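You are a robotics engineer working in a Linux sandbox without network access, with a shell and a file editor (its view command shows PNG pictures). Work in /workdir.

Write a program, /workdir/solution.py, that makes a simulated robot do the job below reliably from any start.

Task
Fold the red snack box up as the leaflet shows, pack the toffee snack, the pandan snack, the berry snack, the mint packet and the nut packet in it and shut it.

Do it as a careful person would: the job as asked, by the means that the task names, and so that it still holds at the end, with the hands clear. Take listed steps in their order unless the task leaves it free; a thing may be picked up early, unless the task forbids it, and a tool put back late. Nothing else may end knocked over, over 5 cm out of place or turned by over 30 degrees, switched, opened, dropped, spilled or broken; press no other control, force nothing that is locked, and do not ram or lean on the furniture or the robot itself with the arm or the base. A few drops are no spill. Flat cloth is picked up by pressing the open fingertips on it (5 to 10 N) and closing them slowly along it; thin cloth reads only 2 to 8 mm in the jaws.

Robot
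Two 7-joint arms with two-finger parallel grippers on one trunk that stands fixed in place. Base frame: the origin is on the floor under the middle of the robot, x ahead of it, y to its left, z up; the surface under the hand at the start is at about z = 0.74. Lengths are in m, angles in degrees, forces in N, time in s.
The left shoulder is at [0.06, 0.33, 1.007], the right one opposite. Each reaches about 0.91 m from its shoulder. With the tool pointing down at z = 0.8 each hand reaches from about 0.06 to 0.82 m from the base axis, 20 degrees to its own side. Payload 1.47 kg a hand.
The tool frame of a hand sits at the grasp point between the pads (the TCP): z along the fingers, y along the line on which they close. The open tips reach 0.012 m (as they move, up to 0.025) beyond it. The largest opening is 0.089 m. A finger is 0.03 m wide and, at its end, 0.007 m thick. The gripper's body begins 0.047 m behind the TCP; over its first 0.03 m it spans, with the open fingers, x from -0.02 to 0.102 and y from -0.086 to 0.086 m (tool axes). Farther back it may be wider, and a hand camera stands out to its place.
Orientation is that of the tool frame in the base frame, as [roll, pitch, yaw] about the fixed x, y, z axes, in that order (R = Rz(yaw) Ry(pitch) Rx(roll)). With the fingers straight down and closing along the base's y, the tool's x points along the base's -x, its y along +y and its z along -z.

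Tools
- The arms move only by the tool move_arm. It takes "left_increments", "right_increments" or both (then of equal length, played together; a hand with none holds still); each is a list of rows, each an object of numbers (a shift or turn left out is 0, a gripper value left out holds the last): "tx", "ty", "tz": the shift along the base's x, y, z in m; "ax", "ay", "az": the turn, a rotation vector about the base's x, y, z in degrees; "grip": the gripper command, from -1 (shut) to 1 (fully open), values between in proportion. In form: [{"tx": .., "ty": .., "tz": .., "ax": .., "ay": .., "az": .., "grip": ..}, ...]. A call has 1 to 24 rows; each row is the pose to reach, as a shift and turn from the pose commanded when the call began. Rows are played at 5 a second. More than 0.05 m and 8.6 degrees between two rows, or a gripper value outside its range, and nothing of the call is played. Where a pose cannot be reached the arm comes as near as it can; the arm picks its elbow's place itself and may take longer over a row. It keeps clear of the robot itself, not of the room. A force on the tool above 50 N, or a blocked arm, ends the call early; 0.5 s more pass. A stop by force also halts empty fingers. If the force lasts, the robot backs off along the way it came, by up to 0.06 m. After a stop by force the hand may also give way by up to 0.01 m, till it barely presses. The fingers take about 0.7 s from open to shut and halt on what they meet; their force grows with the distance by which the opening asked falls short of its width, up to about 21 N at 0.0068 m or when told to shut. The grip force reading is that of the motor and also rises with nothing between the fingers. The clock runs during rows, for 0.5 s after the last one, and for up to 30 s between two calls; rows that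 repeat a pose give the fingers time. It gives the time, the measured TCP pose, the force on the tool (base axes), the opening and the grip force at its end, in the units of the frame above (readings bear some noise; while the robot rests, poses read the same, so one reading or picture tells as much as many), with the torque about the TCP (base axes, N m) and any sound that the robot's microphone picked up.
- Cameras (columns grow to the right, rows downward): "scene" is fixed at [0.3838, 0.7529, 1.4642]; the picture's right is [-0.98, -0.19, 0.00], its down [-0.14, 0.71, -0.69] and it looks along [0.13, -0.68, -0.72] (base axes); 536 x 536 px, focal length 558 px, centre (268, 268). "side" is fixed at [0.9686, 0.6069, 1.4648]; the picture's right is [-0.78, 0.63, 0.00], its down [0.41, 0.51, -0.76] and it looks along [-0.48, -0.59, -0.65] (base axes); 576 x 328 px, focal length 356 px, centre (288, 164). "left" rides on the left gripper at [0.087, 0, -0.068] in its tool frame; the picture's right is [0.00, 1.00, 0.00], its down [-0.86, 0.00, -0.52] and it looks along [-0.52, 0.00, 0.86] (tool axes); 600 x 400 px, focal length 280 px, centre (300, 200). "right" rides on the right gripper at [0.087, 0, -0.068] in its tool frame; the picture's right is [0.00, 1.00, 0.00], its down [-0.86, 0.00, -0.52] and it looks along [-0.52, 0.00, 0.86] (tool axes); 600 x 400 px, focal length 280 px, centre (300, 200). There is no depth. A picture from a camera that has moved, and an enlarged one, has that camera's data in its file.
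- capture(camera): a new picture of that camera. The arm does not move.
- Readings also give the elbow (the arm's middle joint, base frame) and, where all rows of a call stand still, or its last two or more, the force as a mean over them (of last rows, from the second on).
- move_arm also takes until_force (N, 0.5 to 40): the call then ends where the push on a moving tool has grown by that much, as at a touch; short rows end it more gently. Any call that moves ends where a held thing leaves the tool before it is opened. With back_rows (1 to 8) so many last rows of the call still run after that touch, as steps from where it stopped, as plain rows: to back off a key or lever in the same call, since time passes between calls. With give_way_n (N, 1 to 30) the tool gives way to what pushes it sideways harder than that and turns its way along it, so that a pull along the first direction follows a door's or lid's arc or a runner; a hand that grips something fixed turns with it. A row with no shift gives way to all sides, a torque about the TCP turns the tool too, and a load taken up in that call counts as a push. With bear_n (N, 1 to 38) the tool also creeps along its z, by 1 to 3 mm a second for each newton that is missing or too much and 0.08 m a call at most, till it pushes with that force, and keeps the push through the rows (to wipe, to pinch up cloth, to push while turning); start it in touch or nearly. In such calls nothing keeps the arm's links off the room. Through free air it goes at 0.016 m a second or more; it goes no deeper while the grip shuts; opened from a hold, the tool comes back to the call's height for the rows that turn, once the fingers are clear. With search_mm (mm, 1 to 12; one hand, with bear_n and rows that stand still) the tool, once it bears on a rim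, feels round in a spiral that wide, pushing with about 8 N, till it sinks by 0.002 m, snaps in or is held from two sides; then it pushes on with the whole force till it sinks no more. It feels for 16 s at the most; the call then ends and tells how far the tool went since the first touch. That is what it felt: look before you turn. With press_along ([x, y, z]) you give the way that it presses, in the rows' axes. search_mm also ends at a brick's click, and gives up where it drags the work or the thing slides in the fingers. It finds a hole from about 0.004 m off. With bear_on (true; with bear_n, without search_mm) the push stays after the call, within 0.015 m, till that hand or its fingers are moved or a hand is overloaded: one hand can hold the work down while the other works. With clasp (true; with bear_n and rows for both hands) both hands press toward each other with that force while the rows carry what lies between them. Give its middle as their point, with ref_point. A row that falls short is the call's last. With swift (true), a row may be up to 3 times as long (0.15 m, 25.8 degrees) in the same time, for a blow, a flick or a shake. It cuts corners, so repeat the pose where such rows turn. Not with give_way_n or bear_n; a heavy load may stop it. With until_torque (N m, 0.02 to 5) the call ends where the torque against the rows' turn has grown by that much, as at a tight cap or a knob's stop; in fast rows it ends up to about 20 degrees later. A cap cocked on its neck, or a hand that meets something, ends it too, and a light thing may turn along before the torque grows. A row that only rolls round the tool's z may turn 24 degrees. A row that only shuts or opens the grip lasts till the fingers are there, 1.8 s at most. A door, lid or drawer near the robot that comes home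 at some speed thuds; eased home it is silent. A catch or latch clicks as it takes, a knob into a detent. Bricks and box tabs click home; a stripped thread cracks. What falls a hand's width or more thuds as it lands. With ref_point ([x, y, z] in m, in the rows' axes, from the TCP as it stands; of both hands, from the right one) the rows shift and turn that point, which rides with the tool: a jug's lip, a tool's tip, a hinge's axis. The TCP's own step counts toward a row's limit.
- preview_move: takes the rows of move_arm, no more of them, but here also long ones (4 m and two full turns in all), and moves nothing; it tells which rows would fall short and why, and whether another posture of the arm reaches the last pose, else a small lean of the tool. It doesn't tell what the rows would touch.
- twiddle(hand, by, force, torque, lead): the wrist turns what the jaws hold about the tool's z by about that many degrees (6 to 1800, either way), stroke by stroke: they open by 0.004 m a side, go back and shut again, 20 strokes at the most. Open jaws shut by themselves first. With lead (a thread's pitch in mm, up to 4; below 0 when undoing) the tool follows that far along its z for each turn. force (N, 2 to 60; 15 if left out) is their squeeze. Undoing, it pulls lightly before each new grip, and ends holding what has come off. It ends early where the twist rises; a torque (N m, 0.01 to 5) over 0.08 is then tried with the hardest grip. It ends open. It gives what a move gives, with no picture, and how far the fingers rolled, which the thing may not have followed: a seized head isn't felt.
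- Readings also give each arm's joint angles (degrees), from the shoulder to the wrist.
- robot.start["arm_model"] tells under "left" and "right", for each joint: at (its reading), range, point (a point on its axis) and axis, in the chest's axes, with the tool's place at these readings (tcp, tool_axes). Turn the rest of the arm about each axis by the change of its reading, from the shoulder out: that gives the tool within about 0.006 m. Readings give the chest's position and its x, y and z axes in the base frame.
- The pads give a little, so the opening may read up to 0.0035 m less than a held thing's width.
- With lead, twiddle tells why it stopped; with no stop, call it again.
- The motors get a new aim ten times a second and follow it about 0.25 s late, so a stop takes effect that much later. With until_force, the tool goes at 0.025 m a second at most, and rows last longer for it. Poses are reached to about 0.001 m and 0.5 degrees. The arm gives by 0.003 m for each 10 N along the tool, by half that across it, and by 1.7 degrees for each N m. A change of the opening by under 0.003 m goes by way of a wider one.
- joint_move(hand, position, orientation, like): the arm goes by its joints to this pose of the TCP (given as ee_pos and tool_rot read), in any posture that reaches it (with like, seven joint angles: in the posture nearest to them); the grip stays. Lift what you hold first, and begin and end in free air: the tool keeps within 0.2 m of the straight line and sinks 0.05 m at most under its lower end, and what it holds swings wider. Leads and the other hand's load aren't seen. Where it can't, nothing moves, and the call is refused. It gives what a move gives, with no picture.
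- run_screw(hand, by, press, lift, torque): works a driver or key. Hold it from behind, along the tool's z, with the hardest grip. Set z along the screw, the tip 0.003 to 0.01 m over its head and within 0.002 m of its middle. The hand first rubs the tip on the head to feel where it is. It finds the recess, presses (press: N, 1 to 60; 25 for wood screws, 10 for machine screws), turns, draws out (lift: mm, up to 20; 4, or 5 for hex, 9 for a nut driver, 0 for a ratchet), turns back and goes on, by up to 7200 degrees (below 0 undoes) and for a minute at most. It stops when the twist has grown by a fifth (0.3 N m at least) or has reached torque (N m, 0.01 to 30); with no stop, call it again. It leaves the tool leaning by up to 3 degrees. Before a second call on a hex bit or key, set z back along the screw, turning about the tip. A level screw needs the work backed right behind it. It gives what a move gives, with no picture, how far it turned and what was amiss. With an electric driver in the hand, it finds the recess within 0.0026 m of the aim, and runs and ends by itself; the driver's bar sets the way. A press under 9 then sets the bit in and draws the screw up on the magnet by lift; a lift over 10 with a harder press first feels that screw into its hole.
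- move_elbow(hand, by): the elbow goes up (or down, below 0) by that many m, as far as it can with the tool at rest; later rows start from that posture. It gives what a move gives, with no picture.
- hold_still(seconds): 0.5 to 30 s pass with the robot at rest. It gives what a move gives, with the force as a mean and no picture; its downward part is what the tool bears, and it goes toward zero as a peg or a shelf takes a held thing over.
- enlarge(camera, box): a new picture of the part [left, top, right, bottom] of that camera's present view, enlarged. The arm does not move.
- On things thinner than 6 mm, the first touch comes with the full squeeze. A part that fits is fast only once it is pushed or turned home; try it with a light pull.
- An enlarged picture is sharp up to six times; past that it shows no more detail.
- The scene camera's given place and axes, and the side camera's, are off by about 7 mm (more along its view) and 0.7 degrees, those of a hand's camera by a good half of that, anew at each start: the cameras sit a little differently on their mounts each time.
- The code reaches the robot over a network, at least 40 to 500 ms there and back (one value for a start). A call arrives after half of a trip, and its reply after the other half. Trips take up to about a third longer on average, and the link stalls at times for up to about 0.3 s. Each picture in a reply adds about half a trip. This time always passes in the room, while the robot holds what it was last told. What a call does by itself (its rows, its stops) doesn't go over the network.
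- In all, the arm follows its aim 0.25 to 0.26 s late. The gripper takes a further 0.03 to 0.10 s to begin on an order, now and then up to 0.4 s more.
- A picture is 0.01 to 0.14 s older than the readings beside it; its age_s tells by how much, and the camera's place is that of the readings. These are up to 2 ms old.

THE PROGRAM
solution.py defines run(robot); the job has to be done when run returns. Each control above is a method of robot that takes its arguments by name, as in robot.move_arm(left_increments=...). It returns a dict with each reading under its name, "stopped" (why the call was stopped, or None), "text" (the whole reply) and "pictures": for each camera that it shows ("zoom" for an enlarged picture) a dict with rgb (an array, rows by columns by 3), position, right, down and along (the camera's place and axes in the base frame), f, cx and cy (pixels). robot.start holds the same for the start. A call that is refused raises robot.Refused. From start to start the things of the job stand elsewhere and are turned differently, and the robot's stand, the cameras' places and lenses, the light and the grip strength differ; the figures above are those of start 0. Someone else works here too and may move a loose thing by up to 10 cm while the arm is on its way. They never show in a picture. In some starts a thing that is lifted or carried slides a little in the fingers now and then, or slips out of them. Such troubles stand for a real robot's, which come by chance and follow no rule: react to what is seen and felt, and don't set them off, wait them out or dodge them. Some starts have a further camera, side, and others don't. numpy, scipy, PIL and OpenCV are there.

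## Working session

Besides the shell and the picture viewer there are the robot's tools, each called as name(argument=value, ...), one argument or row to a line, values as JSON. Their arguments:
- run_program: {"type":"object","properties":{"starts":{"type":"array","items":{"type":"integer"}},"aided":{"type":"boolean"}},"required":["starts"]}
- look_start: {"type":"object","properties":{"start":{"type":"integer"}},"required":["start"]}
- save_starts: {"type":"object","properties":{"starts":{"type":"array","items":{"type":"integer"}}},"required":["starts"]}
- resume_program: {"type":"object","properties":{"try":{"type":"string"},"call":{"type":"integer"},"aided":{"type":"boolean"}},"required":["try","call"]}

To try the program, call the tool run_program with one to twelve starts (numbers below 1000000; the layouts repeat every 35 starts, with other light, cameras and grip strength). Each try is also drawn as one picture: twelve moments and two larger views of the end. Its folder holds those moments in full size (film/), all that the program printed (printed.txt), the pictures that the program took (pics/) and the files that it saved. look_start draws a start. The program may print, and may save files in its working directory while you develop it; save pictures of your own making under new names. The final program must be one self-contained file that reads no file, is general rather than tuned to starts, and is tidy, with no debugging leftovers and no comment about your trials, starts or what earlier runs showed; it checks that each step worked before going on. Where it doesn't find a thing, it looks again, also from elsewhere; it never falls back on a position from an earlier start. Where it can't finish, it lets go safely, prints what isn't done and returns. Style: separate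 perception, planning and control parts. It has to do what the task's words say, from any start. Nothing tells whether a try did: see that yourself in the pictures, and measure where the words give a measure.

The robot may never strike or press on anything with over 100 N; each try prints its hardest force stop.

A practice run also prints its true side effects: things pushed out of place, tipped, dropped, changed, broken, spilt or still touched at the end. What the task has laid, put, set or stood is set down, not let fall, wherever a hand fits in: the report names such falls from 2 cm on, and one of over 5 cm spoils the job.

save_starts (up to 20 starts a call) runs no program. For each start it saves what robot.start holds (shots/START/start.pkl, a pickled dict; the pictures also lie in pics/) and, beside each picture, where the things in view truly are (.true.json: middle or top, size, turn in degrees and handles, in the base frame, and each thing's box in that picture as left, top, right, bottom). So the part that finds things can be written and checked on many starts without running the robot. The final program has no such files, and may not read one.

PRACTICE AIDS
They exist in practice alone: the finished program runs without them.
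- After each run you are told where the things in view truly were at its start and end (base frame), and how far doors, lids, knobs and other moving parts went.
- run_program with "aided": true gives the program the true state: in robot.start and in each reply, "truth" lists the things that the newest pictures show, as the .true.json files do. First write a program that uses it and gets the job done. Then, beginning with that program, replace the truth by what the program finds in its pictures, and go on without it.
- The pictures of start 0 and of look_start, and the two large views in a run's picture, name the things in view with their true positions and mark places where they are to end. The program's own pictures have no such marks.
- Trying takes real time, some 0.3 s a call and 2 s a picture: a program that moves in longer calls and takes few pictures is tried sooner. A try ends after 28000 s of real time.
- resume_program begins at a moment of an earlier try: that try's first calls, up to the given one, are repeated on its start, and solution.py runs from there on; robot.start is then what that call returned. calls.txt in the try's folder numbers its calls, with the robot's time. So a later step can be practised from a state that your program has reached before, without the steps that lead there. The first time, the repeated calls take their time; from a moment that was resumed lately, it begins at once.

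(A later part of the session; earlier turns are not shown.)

```bash
cd /workdir && cat src/c_planning.py
```

```text
# ----------------------------------------------------------------------------
# Planning
# ----------------------------------------------------------------------------

LOW = 0.035  # heights of the fingertips that clear the snacks,
CLEAR = 0.085  # the walls,
HIGH = 0.205  # and the raised lid
LONGEST_REACH = 0.70


def distance_from_shoulder(hand, point):
    return np.linalg.norm((point - SHOULDER[hand])[:2])


def overreach(hand, pose, reach=LONGEST_REACH):
    """The level way by which a pose's wrist is too far from the shoulder."""
    offset = pose.wrist - SHOULDER[hand]
    excess = distance_from_shoulder(hand, pose.wrist) - math.sqrt(reach ** 2 - offset[2] ** 2)
    return level(azimuth(offset)) * max(0.0, excess)


def eased(hand, pose):
    """The pose, leant about the fingertips if its wrist would be too far from the shoulder."""
    lean = pose.lean - np.degrees(overreach(hand, pose) / (WRIST_BEHIND_TCP + TIP[2]))
    return Pose.at(pose.point(), pose.heading, lean)


def working_place(box, edge, snacks):
    """Where both hands reach all creases: square to the table's edge, the near panels overhanging it.

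    Of such places, the one is taken that has the fewest snacks in its way, and then the nearest.
    """
    x = np.clip(0.47, edge + 0.055, edge + 0.095)
    offsets = np.linspace(np.interp(x, [0.475, 0.52, 0.565], [0.0, 0.05, 0.13]), 0.135, 10)
    places = [replace(box, centre=vec(x, -y * box.lid_side, TABLE), yaw=0.0) for y in offsets]
    return min(places, key=lambda place: (sum(in_the_way(snack, box, place, 0.012) for snack in snacks),
                                          np.linalg.norm(place.centre - box.centre)))


def clearing_height(box):
    """The height at which the fingertips clear all of the box."""
    return max(TABLE + CLEAR, MODEL.whole_rim(box)[:, 2].max() + 0.04)


def passing_height(box, start, end):
    """The height of the fingertips at which a hand, and a snack in it, clear the box on a straight way."""
    rim = MODEL.whole_rim(box)
    way, offsets = (end - start)[:2], (rim - start)[:, :2]
    shares = (offsets @ way / (way @ way + 1e-9)).clip(0, 1)
    distances = np.linalg.norm(offsets - np.outer(shares, way), axis=1)
    return max(TABLE + LOW, rim[distances < 0.075, 2].max(initial=0) + 0.03, rim[distances < 0.125, 2].max(initial=0) - 0.04)


def routes_apart(starts, goals, height):
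    """Routes for both hands: up, out to their own sides, round to the new attitude, in and down."""
    middle = np.mean([goal.position[1] for goal in goals.values()])
    routes = {}
    for hand, side in SIDE.items():
        start, goal = (eased(hand, poses[hand].raised_to(height)) for poses in (starts, goals))
        out = lambda pose: pose.shifted(vec(0, side * max(0.0, 0.16 - side * (pose.position[1] - middle)), 0))
        routes[hand] = [start, out(start), out(goal), goal, goals[hand]]
    return routes


def holding_pose(box, hand, x, y, lean, opening):
    """Spread fingertips on the card at box coordinates; the hand faces and leans to its own side."""
    way = box.way(0, 1 if hand == box.lid_hand else -1)
    corner = vec(FINGER_HALF_WIDTH if lean else 0, 0, tip_length(opening))
    return Pose.at(box.place(x, y, 3), azimuth(way), way * lean, corner)


def box_in_place(box, goal, edge, slack):
    """Whether the box is near its goal, with its base on the table and its near side and wing beyond the edge."""
    miss = np.abs(box.centre - goal.centre).max()
    return (miss < 0.015 + 4 * slack and (box.tipped or abs(box.yaw) < 3 + 500 * slack)
            and all(0.047 - slack < box.place(0, y)[0] - edge < 0.106 + slack for y in (0, 225)))


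def dragging_strokes(box, goal):
    """For each hand, a stroke that draws its end of the blank towards the goal.

    The card follows by about three quarters, so the stroke starts off the middle and goes too far.
    A hand that has little way to go presses lightly, to let the card turn under it.
    """
    spots = {box.lid_hand: 200}
    if not box.tipped:
        spots[box.front_hand] = -105 if box.folds["front wall"] < 5 else -20
    shifts = {hand: goal.place(0, y) - box.place(0, y) for hand, y in spots.items()}
    longest = max(np.linalg.norm(shift) for shift in shifts.values())
    scale = min(1.3 + 0.005 / longest, 1 + 0.035 / longest, 0.16 / longest)
    strokes = {}
    for hand, y in spots.items():
        heading = box.heading(0, y)
        start = box.place(0, y, 3) - shifts[hand] * scale * 0.12
        depth = UP * np.interp(np.linalg.norm(shifts[hand]), [0, longest], [0.002, 0.008])
        points = start + UP * 0.003, start - depth, start - depth + shifts[hand] * scale
        strokes[hand] = [Pose.at(point, heading) for point in points]
    return strokes


@dataclass(frozen=True)
class Crease:
    """A level crease, and the shut fingers that work its panel in the upright plane across it."""
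    origin: np.ndarray
    out: np.ndarray
    length: float

    @classmethod
    def of(cls, box, name, length=None):
        """The crease of a panel; a longer length takes the panels beyond it along."""
        panel = PANELS[name]
        return cls(box.place(*panel.crease), box.way(*panel.out), length or panel.length)

    def finger(self, out, up, lean=0.0):
        """The fingers with their narrow side to the crease and that side's corner at a place in the plane."""
        return Pose.at(self.origin + self.out * out + UP * up, azimuth(self.out), self.out * lean, BACK_CORNER)

    def coordinates(self, pose):
        offset = pose.point(BACK_CORNER) - self.origin
        return offset @ self.out, offset[2]

    @staticmethod
    def underside(angle, radius):
        return radius * cos(angle) + CARD / 2 * sin(angle), radius * sin(angle) + CARD / 2 * (1 - cos(angle))

    def on_face(self, angle, radius, lean=0.0):
        """The fingertip's corner on the outer face of the panel, folded by an angle."""
        return self.finger(*self.underside(angle, radius), lean)


@dataclass(frozen=True)
class Bend:
    """How a short panel is bent up by one hand while the other holds the card down."""
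    panel: str
    by_lid_hand: bool
    hold: tuple  # the box coordinates at which the other hand presses, and its force
    radius: float  # from the crease to the fingertip
    push: float  # against the edge of a panel that lies on the table; none where it overhangs
    overbend: float
    leans: tuple  # of the fingers, at the upright and at the overbend
    least: float  # the angle at which the panel must stay


SIDES = (Bend("near side", True, (35, 0, 20), 0.037, 0, 159, (12, 20), 77),
         Bend("far side", False, (-12, 0, 28), 0.040, 13, 155, (0, 15), 77))
LID_PANELS = (Bend("near wing", False, (30, 220, 20), 0.032, 0, 168, (12, 20), 86),
              Bend("far wing", True, (-15, 220, 28), 0.034, 14, 160, (0, 10), 86),
              Bend("flap", True, (0, 190, 28), 0.034, 16, 120, (0, 0), 62))
EAR_OVERBEND = {"front": 120, "back": 127}
EAR_LEAST = 60
LOCKED_FRONT = {"front wall": 90, "wall top": 80, "inner wall": 99, "near side": 89, "far side": 89,
                "near front ear": 90, "far front ear": 90}
SHUT_LID = {"back wall": 88, "lid": 92, "near wing": 90, "far wing": 90, "flap": 90,
            "near back ear": 90, "far back ear": 90}


def steps(first, last, step):
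    """Evenly spaced values after the first, up to the last."""
    return np.linspace(first, last, max(1, math.ceil(abs(last - first) / step)) + 1)[1:]


def scooping_path(crease, radius, lean):
    """From below the edge of a panel that overhangs the table, till the fingertip bears on its face."""
    path = []
    for angle in [0, *steps(0, 90 - lean, 5)]:
        depth = np.interp(angle, [0, 90 - lean], [0.026, crease.length - radius])
        push = np.interp(angle, [10, 35], [0.004, 0])
        out, up = crease.underside(angle, crease.length)
        path.append(crease.finger(out - push - depth * sin(lean), up - depth * cos(lean), lean))
    return path


def prising_path(crease, start, end_angle):
    """Up the arc of a panel's edge, slowly at first, from where the finger has met that edge."""
    path, travelled = [start] * 5, 0.0
    while travelled < crease.length * math.radians(end_angle):
        travelled += min(0.002 + 0.08 * travelled, 0.008)
        angle = math.degrees(travelled / crease.length)
        path.append(start.shifted(crease.length * (UP * sin(angle) - crease.out * (1 - cos(angle)))))
    return path


def rearing_path(crease, radius):
    """A fresh hold on the edge of a panel that now stands off the table, and on up to its face."""
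    path = [crease.finger(crease.length + 0.004, 0.012), crease.finger(crease.length + 0.004, 0.002)]
    for angle in [10, *steps(10, 55, 4)]:
        out, up = crease.underside(angle, crease.length)
        path.append(crease.finger(out - np.interp(angle, [40, 55], [0.0055, 0.003]), max(0.002, up - 0.009)))
    return path + [crease.on_face(80, radius)]


def bending_path(crease, bend, angles):
    """The fingertip on a raised panel's face, leaning the more the farther it is bent."""
    return [crease.on_face(angle, bend.radius, np.interp(angle, [80, bend.overbend], bend.leans)) for angle in angles]


def ear_path(box, s, e, angles):
    """Poses of a finger on a circle about an ear's crease; 0 is in line with the side.

    The finger trails and rises, or it would tip the side inwards and dig the ear into the floor.
    """
    return [Pose.at(box.place(s * (93 - 45 * sin(a)), e * (78.3 + 45 * cos(a)), np.interp(a, [-10, 90], [8, 18])),
                    box.heading(0, e), box.way(s * cos(a), e * sin(a)) * np.interp(a, [60, 110], [8, 0]))
            for a in angles]


def rolling_path(box):
    """Catch the raised front's free edge under the fingers' end and lead it round and down into the tray.

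    Led so, the front wall stays short of the upright and leaves the ears where they are.
    """
    heading, out = box.heading(0, -1), box.way(0, -1)
    middle = [(-95, 100, 10), (-53, 100, 10), (-53, 100, -3), (-54, 95, -5), (-43, 83, -5), (-33, 70, 0)]
    corner = [(-41, 55, 8), (-41, 42, 8), (-48, 29, 5), (-61, 20, 0), (-72, 17, 0), (-74, 28, 0)]
    return ([Pose.at(box.place(0, y, z), heading, out * lean) for y, z, lean in middle]
            + [Pose.at(box.place(0, y, z), heading, out * lean, FRONT_CORNER)
               for y, z, lean in corner])


def locking_pose(box, y, z, lean):
    """Shut fingers inside the front: one's back bears on the inner wall, its joint (at y, z) on the wall top."""
    return Pose.at(box.place(0, y, z), box.heading(1, 0), box.way(0, 1) * lean, TIP - vec(0, 0, 0.043))


def hoisting_path(crease, angles, depth, push):
    """Along the arc of a long panel's edge, with the fingertip some depth below it and pushed against it."""
    return [crease.finger(crease.length * cos(angle) - np.interp(angle, [45, 65], [push, 0]),
                          crease.length * sin(angle) - depth, -1) for angle in angles]


def arc_angles(crease, first, last):
    """Angles for rows along an edge's arc, in small steps while the edge is near the table."""
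    angles = [first]
    while angles[-1] < last:
        height = crease.length * math.radians(angles[-1])
        angles.append(min(last, angles[-1] + math.degrees(min(0.0013 + 0.35 * height, 0.011) / crease.length)))
    return angles


def tray_crease(box):
    """The back wall's crease, with the whole tray as its panel."""
    return Crease(box.place(0, 81.5), box.way(0, -1), 0.1645)


def tipping_path(crease, angles, push):
    """A fingertip on the front wall, turning the tray about the back wall's crease."""
    path = []
    for angle in angles:
        radius = crease.length - push + np.interp(angle, [0, 40], [0, 0.003])
        path.append(crease.finger(radius * cos(angle) - 0.025 * sin(angle), radius * sin(angle) + 0.025 * cos(angle),
                                  np.interp(angle, [0, 40], [8, 0])))
    return path


def rearing_lid_path(box, rest):
    """A finger under the lid's far edge, which rears the back wall from its rest to the upright."""
    crease = Crease.of(box, "back wall", length=0.206)
    path = []
    for angle in [rest - 12, *steps(rest - 12, 84, 4)]:
        lean = np.interp(angle, [50, 85], [25, 0])
        depth = np.interp(angle, [rest, 84], [0.03, 0.024])
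        path.append(crease.finger(crease.length * cos(angle) - depth * sin(lean),
                                  max(0.02, crease.length * sin(angle) - depth * cos(lean)), lean))
    return path


def shutting_path(box, first, last):
    """A finger on the lid's outer face, tipping it forward over the upright back wall."""
    hinge = Crease(box.place(0, 81.5, 52), box.way(0, 1), 0.153)
    return [hinge.on_face(angle, np.interp(angle, [90, 150], [0.125, 0.1]), np.interp(angle, [110, 150, 180], [0, 28, 0]))
            for angle in steps(first, last, 5)]


def tucking_pose(box, y, z):
    """A fingertip in front of the lid's flap, which it guides in behind the front wall."""
    return Pose.at(box.place(0, y, z), box.heading(0, -1), box.way(0, -1) * 12, BACK_CORNER)


# -- snacks --

BLANK_OUTLINE = [(-145, -139), (-88, -193), (88, -193), (145, -139), (145, 265), (71, 333), (-71, 333), (-145, 265)]
WORK_AREA = [(-150, -150), (-60, -240), (60, -240), (160, -160), (190, -30), (190, 260), (60, 380), (-60, 380), (-150, 280)]
PACKING = ((35, 10), (-33, 10), (35, 10), (-33, -14), (-33, 34))  # two bars on the floor, the rest on them
GRASP_REACH = LONGEST_REACH + 0.03


def finger_room(snack):
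    return footprint(snack, (0.04, snack.size[1] + 0.05))


def gap(first, second):
    """The width of the widest straight lane between two convex outlines; below 0 if they overlap."""
    first, second = first[:, :2], second[:, :2]
    sides = np.vstack([np.roll(first, 1, 0) - first, np.roll(second, 1, 0) - second])
    normals = sides[:, ::-1] * (1, -1) / np.linalg.norm(sides, axis=1, keepdims=True)
    a, b = first @ normals.T, second @ normals.T
    return np.maximum(a.min(0) - b.max(0), b.min(0) - a.max(0)).max()


def busy_areas(box, goal):
    """Where the blank slides along, and where the fingers will work round it."""
    swept = [each.place(*point) for each in (box, goal) for point in BLANK_OUTLINE]
    return [hull(swept), hull([goal.place(*point) for point in WORK_AREA])]


def in_the_way(snack, box, goal, margin):
    swept, worked = busy_areas(box, goal)
    return gap(footprint(snack), swept) < margin - 0.012 or gap(footprint(snack), worked) < margin


def nearer_hand(snack):
    return "left" if snack.centre[1] > 0 else "right"


def spare_places(hand, snack, areas, others, edge):
    """Places aside for a snack, the nearest first, with room round it for the fingers."""
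    places = [replace(snack, centre=vec(x, y * SIDE[hand], TABLE), yaw=yaw)
              for x in np.arange(edge + 0.04, 0.8, 0.02) for y in np.arange(0.1, 0.7, 0.02) for yaw in (0, 90)]
    for place in sorted(places, key=lambda place: np.linalg.norm(place.centre - snack.centre)):
        outline = footprint(place)
        if (0.28 < distance_from_shoulder(hand, place.centre) < LONGEST_REACH
                and outline[:, 0].min() > edge + 0.015
                and all(gap(outline, area) > 0.015 for area in areas)
                and all(min(gap(outline, footprint(each)) - 0.015, gap(outline, finger_room(each)),
                            gap(finger_room(place), footprint(each))) > 0.005 for each in others)):
            yield place


def ground_needed(place, edge):
    """Points of the table under and round a snack, and ahead of it where the hand's camera stands out."""
    low, high = footprint(place).min(axis=0) - 0.02, footprint(place).max(axis=0) + 0.02
    ahead = np.linspace(max(low[0], edge + 0.01), max(high[0], place.centre[0] + 0.08), 10)
    return grid(ahead, np.linspace(low[1], high[1], 8), [TABLE]).reshape(-1, 3)


def in_tray(box, point):
    return bool(np.all(np.abs(box.coordinates(point)[:2]) < (91, 81)))


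def resting(snack, box, others):
    """The snack at the height of what lies under it: the table, the tray's floor or a packed snack."""
    floor = TABLE + CARD * in_tray(box, snack.centre)
    under = [each.centre[2] + each.size[2] for each in others if gap(footprint(snack), footprint(each)) < -0.015]
    return replace(snack, centre=vec(*snack.centre[:2], max([floor, *under])))


def lies_at(snack, place):
    return np.linalg.norm((snack.centre - place.centre)[:2]) < 0.012 and abs(wrap(snack.yaw - place.yaw, 180)) < 15


def is_stowed(box, snack):
    """Whether a snack lies in the tray, under the lid and clear of the wings and the flap."""
    corners = np.array([box.coordinates(corner) for corner in footprint(snack)])
    return bool(np.all(np.abs(corners - (0, 5, 0)) < (82, 72, 50 - snack.size[2] / MM)))


def packing_place(box, snack, others):
    """A snack's own place in the tray or, if too much lies there, the lowest of the other places."""
    x, y = PACKING[[each.name for each in SNACKS].index(snack.name)]
    own, *rest = (resting(replace(snack, centre=box.place(*spot), yaw=box.yaw + 90), box, others)
                  for spot in ((x, y), (-x, y), (0, y), (x, 20 - y), (-x, 20 - y)))
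    return own if is_stowed(box, own) else min(rest, key=lambda place: place.centre[2])


def grasping_pose(hand, snack):
    """The fingertips on both sides of a snack, just above what it lies on."""
    outward = azimuth(snack.centre - SHOULDER[hand])
    pose = eased(hand, Pose.at(snack.centre, outward + wrap(snack.yaw - outward, 180)))
    tip = vec(0, 0, tip_length(snack.size[1]))
    tilt = 0.03 * sin(np.linalg.norm(pose.lean))
    return Pose.at(snack.centre + UP * (0.004 + tilt), pose.heading, pose.lean, tip)


def jaw_opening(box, snack):
    return snack.size[1] + (0.014 if in_tray(box, snack.centre) else 0.022)


def can_grasp(box, hand, snack):
    """Whether a snack is within reach, and the open hand round it would keep clear of the box."""
    grasp, opening = grasping_pose(hand, snack), jaw_opening(box, snack)
    x, y, z = ((MODEL.whole_rim(box) - grasp.position) @ grasp.axes).T
    behind = tip_length(opening) - z
    spread = np.interp(behind, [0.041, 0.058], [opening / 2 + 0.013, 0.052 + 0.38 * opening])
    at_fingers = (behind > 0.002) & (np.abs(x) < FINGER_HALF_WIDTH + 0.003) & (np.abs(y) < spread)
    at_body = (z < -0.047) & (np.abs(x - 0.025) < 0.085) & (np.abs(y) < 0.055)
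    return distance_from_shoulder(hand, snack.centre) < GRASP_REACH and not (at_fingers | at_body).any()


def drawing_way(box, hand, snack, edge):
    """The way to draw a snack that cannot be grasped: to the tray's middle, within reach, or away from the box."""
    excess = distance_from_shoulder(hand, snack.centre) - LONGEST_REACH
    if in_tray(box, snack.centre):
        way = level(azimuth(box.centre - snack.centre)) * 0.025
    elif excess > 0:
        way = level(azimuth(SHOULDER[hand] - snack.centre)) * (excess + 0.02)
    else:
        way = level(azimuth(snack.centre - box.place(0, np.clip(box.coordinates(snack.centre)[1], -40, 200)))) * 0.04
    return vec(max(way[0], edge + 0.02 - snack.centre[0]), way[1], 0)


def drawing_pose(hand, snack):
    """A fingertip's corner on top of a snack."""
    outward = azimuth(snack.centre - SHOULDER[hand])
    top = snack.centre + UP * snack.size[2]
    return Pose.at(top, outward, eased(hand, Pose.at(top + level(outward) * 0.03, outward)).lean, BACK_CORNER)


def carrying_path(box, hand, start, end):
    """From above one grasp to above another: as low as the box allows, and round the lid rather than over it."""
    corners = [start.point(), end.point()]
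    if passing_height(box, *corners) > TABLE + CLEAR + 0.02:
        beside = (Pose.at(box.place(215, np.clip(box.coordinates(corner)[1], 40, 370)), 0) for corner in corners)
        corners[1:1] = [pose.point() - overreach(hand, pose, GRASP_REACH) for pose in beside]
    points = [corners[0]] + [first + (second - first) * share for first, second in zip(corners, corners[1:])
                             for share in steps(0, 1, 0.04 / max(0.04, np.linalg.norm(second - first)))]
    legs = [passing_height(box, first, second) for first, second in zip(points, points[1:])]
    heights = np.maximum([legs[0], *legs], [*legs, legs[-1]])
    turned = max(1, np.argmax(np.append(heights, np.inf)[1:] > TABLE + LOW))
    attitudes = [start.towards(end, min(1, index / turned)) for index in range(len(points))]
    return [eased(hand, Pose.at(vec(*point[:2], height), pose.heading, pose.lean))
            for point, height, pose in zip(points, heights, attitudes)]


def parking_pose(hand):
    return Pose.at(vec(0.38, 0.42 * SIDE[hand], TABLE + 0.2), 45 * SIDE[hand])


def inspecting_poses(box):
    """Both hands high over their ends of the box, their cameras looking inwards."""
    poses = {box.front_hand: Pose.at(box.place(0, -80) + UP * HIGH, box.heading(0, -1)),
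             box.lid_hand: Pose.at(box.place(0, 225) + UP * HIGH, box.heading(0, 1))}
    return {hand: pose.shifted(-overreach(hand, pose, 0.64)) for hand, pose in poses.items()}


def facing_poses():
    """Both hands high over the middle of the table, their cameras looking inwards."""
    return {hand: Pose.at(vec(0.48, 0.17 * side, TABLE + 0.23), 90 * side) for hand, side in SIDE.items()}


def surveying_poses(edge):
    """Pairs of poses, each hand high over its own side of the table with its camera looking straight down."""
    for ahead, aside in ((0.15, 0.36), (0.15, 0.52), (0.22, 0.22), (0.25, 0.45)):
        yield {hand: Pose.at(vec(max(0.35, edge) + ahead, aside * side, TABLE + 0.26), 0, vec(-33, 0, 0))
               for hand, side in SIDE.items()}
```

```bash
cd /workdir && sed -n 1,330p src/e_job.py
```

```text
# ----------------------------------------------------------------------------
# The job
# ----------------------------------------------------------------------------

ATTEMPTS = 4


class Bench:
    """The robot, what it knows of the things on the table, and its ways of looking at them."""

    def __init__(self, robot):
        self.arms = Arms(robot)
        self.eyes = Eyes(robot)
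        self.box = None
        self.edge = None
        self.snacks = {}
        self.packed = []

    def look_from(self, poses):
        """Take pictures from poses high over the table, or from as near to them as the hands get."""
        try:
            self.arms.regroup(poses, TABLE + HIGH, dict.fromkeys(HANDS, FULL_OPENING))
        except Setback as setback:
            print(f"On the way to a look, {setback}.")
            self.arms.withdraw(TABLE + HIGH)
        self.eyes.look(*CAMERAS)

    def survey(self):
        """Find the blank, the table's edge and the snacks, and learn from the blank how the cameras sit."""
        self._study_table()
        self.look_from(facing_poses())
        self._study_table()
        self.edge = self.eyes.find_edge()
        for poses in surveying_poses(self.edge):
            self.look_from(poses)
            self._study_table()
            self.note_snacks(0.4)
            if self.box and len(self.snacks) == len(SNACKS):
                self.edge = table_edge(self.eyes.table_views[len(HANDS):])
                return
        missing = [snack.name for snack in SNACKS if snack.name not in self.snacks]
        raise Hopeless(f"the {missing[0] if missing else 'blank'} is nowhere to be seen")

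    def _study_table(self):
        self.box = self.box and self.eyes.find_box([self.box], learn=True) or self.eyes.find_blank()
        self.eyes.remember_table()

    def note_snacks(self, least, moved=0.0):
        """Take note of the loose snacks that the latest views show anywhere on the table."""
        sought = [replace(snack, centre=vec(self.edge + 0.2, 0, TABLE)) for snack in SNACKS]
        for name, snack in self.eyes.find_snacks(sought, least, 0.75).items():
            known = self.snacks.get(name)
            plausible = name not in self.packed and snack.centre[0] > self.edge - 0.05
            if plausible and (not known or np.linalg.norm((snack.centre - known.centre)[:2]) > moved):
                self.snacks[name] = self.at_rest(snack) if self.box else snack

    def seek_snack(self, name):
        """Find a snack that is not where it was thought to be: from here, from over the box, then from all round."""
        self.snacks.pop(name, None)
        self.eyes.look(*CAMERAS)
        self.note_snacks(0.6, moved=0.03)
        for least in (0.45, 0.2):
            for poses in (inspecting_poses(self.box), *surveying_poses(self.edge)):
                if name not in self.snacks:
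                    self.look_from(poses)
                    self.note_snacks(least, moved=np.inf)
        if name not in self.snacks:
            raise Hopeless(f"the {name} is nowhere to be seen")

    def others(self, name):
        return [snack for snack in self.snacks.values() if snack.name != name]

    def at_rest(self, snack):
        return resting(snack, self.box, self.others(snack.name))

    def locate_snack(self, snack):
        """Measure a snack's place in the latest view of a hand above it; None if it is not seen."""
        seen = self.eyes.find_snack(snack)
        if seen:
            seen = self.snacks[snack.name] = self.at_rest(seen)
        return seen

    def inspect(self, guesses=None, moved=()):
        """Measure the box's place and its moved creases from above."""
        for poses in (inspecting_poses(self.box), facing_poses(), *surveying_poses(self.edge)):
            self.look_from(poses)
            box = self.eyes.find_box(guesses or [self.box], moved)
            if box:
                self.box = box
                return
        raise Hopeless("the box cannot be made out")

    def glance(self, hand):
        """Measure the box's place again, from where a hand is; it must not have moved far."""
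        self.eyes.look(hand, "scene")
        box = self.eyes.find_box([self.box], least=0.3)
        if not box or np.linalg.norm(box.centre - self.box.centre) > 0.025:
            raise Setback("the box is not where it was")
        self.box = box

    def park(self, hand):
        pose = parking_pose(hand)
        if np.linalg.norm(self.arms.aim[hand].position - pose.position) > 0.02:
            self.arms.travel({hand: pose}, TABLE + HIGH, within=0.01)


class Carrier:
    """Takes snacks and sets them down."""

    def __init__(self, bench):
        self.bench, self.arms, self.eyes = bench, bench.arms, bench.eyes
        self.hand = None
        self.held = None  # the snack in the hand, at the place where it was taken

    def pick(self, name):
        """Take a snack with the nearer hand; one that lies awkwardly is first drawn to a better place."""
        bench, misses = self.bench, 0
        for _ in range(10):
            snack = bench.snacks[name]
            hand = self.hand = nearer_hand(snack)
            bench.park(other(hand))
            self._hover(grasping_pose(hand, snack), jaw_opening(bench.box, snack))
            self.eyes.look(hand)
            seen = bench.locate_snack(snack)
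            if not seen:
                bench.seek_snack(name)
            elif np.linalg.norm(seen.centre - snack.centre) > 0.015:
                continue
            elif misses > 1 or not can_grasp(bench.box, hand, seen):
                self._draw(seen)
                misses = 0
            elif self._grasp(seen):
                return
            else:
                misses += 1
        raise Setback(f"the {name} cannot be grasped")

    def _hover(self, pose, opening):
        box, start, end = self.bench.box, self.arms.aim[self.hand].point(), pose.point()
        above = pose.shifted(UP * 0.06).raised_to(passing_height(box, end, end))
        self.arms.travel({self.hand: above}, passing_height(box, start, end), opening)

    def _touch(self, pose):
        """Go down to a pose, or as far as the first touch."""
        stopped = self.arms.play({self.hand: [pose]}, 0.005, until_force=7)
        if stopped and "as was asked" not in stopped:
            raise Setback(f"a move was stopped: {stopped}")

    def _rise(self, opening=None):
        aim = self.arms.aim[self.hand]
        self.arms.move({self.hand: [(aim, opening)] * 2 + [aim.raised_to(TABLE + CLEAR)]})

    def _grasp(self, snack):
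        """Put the fingers round a snack and, if it is seen between them, shut them. Tell whether it is held."""
        arms, hand, width = self.arms, self.hand, snack.size[1]
        grasp, opening = grasping_pose(hand, snack), jaw_opening(self.bench.box, snack)
        arms.glide({hand: [(grasp.shifted(UP * 0.055), opening)]}, within=0.003)
        self._touch(grasp)
        self.eyes.look(hand)
        seen = self.bench.locate_snack(snack)
        if seen and lies_at(seen, snack):
            arms.stay(hand, 1, opening=width - 0.012)
            if abs(arms.opening(hand) - width) < 0.007:
                self.held, arms.carrying = snack, True
                return True
        self._rise(opening)
        return False

    def _draw(self, snack):
        """Draw a snack along with a fingertip on its top."""
        arms, hand, bench = self.arms, self.hand, self.bench
        pose, way = drawing_pose(hand, snack), drawing_way(bench.box, hand, snack, bench.edge)
        self._hover(pose.shifted(-UP * 0.015), 0.0)
        self._touch(pose.shifted(-UP * 0.012))
        arms.move({hand: [arms.aim[hand].shifted(way - UP * 0.001)]}, 0.006)
        self._rise()
        bench.snacks[snack.name] = bench.at_rest(replace(snack, centre=snack.centre + way))

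    def put(self, place):
        """Carry the held snack to a place, lower it till it touches, and let go."""
        arms, hand, bench = self.arms, self.hand, self.bench
        pose = grasping_pose(hand, place)
        path = carrying_path(bench.box, hand, arms.aim[hand], pose)
        arms.glide({hand: [*path, pose.raised_to(TABLE + min(LOW + 0.015, path[-1].point()[2] - TABLE))]}, within=0.003)
        self._touch(pose.shifted(-UP * (place.centre[2] - TABLE + 0.004)))
        if not self._still_held():
            raise Setback(f"the {place.name} has slipped from the fingers")
        if arms.aim[hand].position[2] > pose.position[2] + 0.012:
            raise Setback(f"something is in the way of the {place.name}")
        self.held, arms.carrying = None, False
        bench.snacks[place.name] = place
        arms.move({hand: [(arms.aim[hand].shifted(UP * 0.002), None)]})
        arms.stay(hand, 1, opening=place.size[1] + 0.01)
        self._rise()

    def _still_held(self):
        return self.arms.opening(self.hand) > self.held.size[1] - 0.009

    def give_up(self):
        """Put a held snack back where it was taken; if it has been lost, find where it lies."""
        snack = self.held
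        if snack and self._still_held():
            self.put(snack)
        elif snack:
            self.held, self.arms.carrying = None, False
            self.arms.withdraw(TABLE + HIGH)
            self.bench.seek_snack(snack.name)


class Folder:
    """The handgrips that move and fold the card."""

    def __init__(self, bench):
        self.bench, self.arms = bench, bench.arms

    @property
    def box(self):
        return self.bench.box

    def _take_up(self, goals, openings=None):
        self.arms.regroup(goals, clearing_height(self.box), {**dict.fromkeys(HANDS, 0.0), **(openings or {})})

    def _hold(self, holder, pose, force, ready, opening=0.0):
        """Press the card down with one hand, and measure its place with the other waiting at a pose."""
        self._take_up({holder: pose.shifted(UP * 0.003), other(holder): ready}, {holder: opening})
        self.arms.press(holder, force)
        self.bench.glance(other(holder))

    def drag(self, goal):
        """Draw the card by one stroke of the fingertips towards a goal."""
        arms = self.arms
        strokes = dragging_strokes(self.box, goal)
        self._take_up({**inspecting_poses(self.box), **{hand: path[0] for hand, path in strokes.items()}})
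        arms.play({hand: path[1:] for hand, path in strokes.items()}, 0.007)
        arms.move({hand: [arms.aim[hand].shifted(UP * 0.06)] for hand in strokes}, 0.02)
        for hand in strokes:
            arms.sync(hand)

    # -- sides, wings and flap --

    def bend(self, bend, extra):
        """Raise a short panel and bend it past the upright, since the card springs back."""
        arms = self.arms
        hand = self.box.lid_hand if bend.by_lid_hand else self.box.front_hand
        crease = Crease.of(self.box, bend.panel)
        x, y, force = bend.hold
        self._hold(other(hand), holding_pose(self.box, other(hand), x, y, 20, 0.0), force,
                   crease.finger(crease.length + 0.008, CLEAR, 0 if bend.push else 5))
        crease = Crease.of(self.box, bend.panel)
        if not bend.push:
            self._scoop(hand, crease, bend.radius)
        else:
            if self.box.folds[bend.panel] < 10:
                crease = self._prise(hand, crease, bend.push)
            arms.move({hand: rearing_path(crease, bend.radius)}, 0.005)
        last = bend.overbend + extra
        arms.move({hand: bending_path(crease, bend, steps(80, last, 6))})
        arms.wait(4)
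        away = crease.finger(0.035, bend.radius, bend.leans[0])
        arms.move({hand: [*bending_path(crease, bend, steps(last, 95, 12)), away]}, 0.015)
        arms.glide({hand: [away.raised_to(TABLE + CLEAR)]})
        arms.unpress(other(hand), 0.01)

    def _scoop(self, hand, crease, radius):
        """Raise a panel that overhangs the table's edge."""
        path = scooping_path(crease, radius, 10)
        beside = path[0].shifted(crease.out * 0.024)
        self.arms.glide({hand: [beside.shifted(UP * 0.05)]})
        self.arms.glide({hand: [beside]}, 0.012, within=0.002)
        self.arms.move({hand: path}, 0.006)

    def _prise(self, hand, crease, push):
        """Crease a panel that lies on the table by the friction of a finger pushed against its edge."""
        crease = self._meet_edge(hand, crease)
        start = crease.finger(crease.length - 0.0035, -0.002, -1)
        self.arms.move({hand: [start]})
        self.arms.move({hand: prising_path(crease, start, 35)}, bear_n=push, press_along=(-crease.out).tolist())
        self.arms.sync(hand)
        return crease

    def _meet_edge(self, hand, crease):
        """Feel along the table for a flat panel's edge, and correct the places of the box and the crease by it."""
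        arms = self.arms

        def beyond(distance, height=-0.002):
            return crease.finger(crease.length + distance, height, -1)

        arms.glide({hand: [beyond(0.008, 0.02), beyond(0.008, 0.003)]}, within=0.002)
        arms.sync(hand)
        arms.move({hand: [beyond(0.008)]}, 0.0012)
        for depth in (0.004, 0.0065, 0.009, 0.0115):
            arms.move({hand: [beyond(-depth)]}, 0.0012)
            if arms.force(hand) @ crease.out > 4.5 + 0.6 * max(3.0, arms.force(hand)[2]):
                error = crease.out * (crease.coordinates(arms.pose(hand))[0] + 0.001 - crease.length)
                self.bench.box = replace(self.box, centre=self.box.centre + error)
                return replace(crease, origin=crease.origin + error)
        raise Setback("the finger does not find the card's edge")

    # -- ears --

    def turn_ears(self, end, extra):
        """Swing the two ears at the front or the back end inwards."""
        arms = self.arms
        e, last = 1 if end == "back" else -1, EAR_OVERBEND[end] + extra
        hand, holder = (self.box.lid_hand, self.box.front_hand)[::e]
        self._hold(holder, holding_pose(self.box, holder, 0, -50 * e, 12, 0.07), 25,
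                   ear_path(self.box, -1, e, [-50])[0].raised_to(TABLE + CLEAR), 0.07)
        for name, s in (("near", -1), ("far", 1)):
            if self.box.folds[f"{name} {end} ear"] < EAR_LEAST:
                there, back = ([eased(hand, pose) for pose in ear_path(self.box, s, e, angles)]
                               for angles in ([-65, *steps(-65, last, 10)], steps(last, 35, 15)))
                arms.travel({hand: there[0]}, TABLE + 0.08)
                arms.move({hand: there})
                arms.wait(3)
                arms.move({hand: back})
                arms.glide({hand: [back[-1].raised_to(TABLE + 0.08)]})
        arms.unpress(holder)

    # -- the front --

    def lock_front(self, extra):
        """Raise the front wall, roll its inner wall over the ears and press the tabs home."""
        arms, hand, holder = self.arms, self.box.front_hand, self.box.lid_hand
        ready = Crease.of(self.box, "front wall").finger(0.12, CLEAR).raised_to(clearing_height(self.box))
        self._hold(holder, holding_pose(self.box, holder, 0, 35, 20, 0.0), 24, ready)
        if self.box.folds["inner wall"] < 80:
            self._hoist(hand, Crease.of(self.box, "front wall", length=0.1115), 0.0055 + extra)
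            for pose in rolling_path(self.box):
                arms.move({hand: [pose]}, 0.005)
            if arms.force(hand) @ self.box.way(0, 1) < 1:
```

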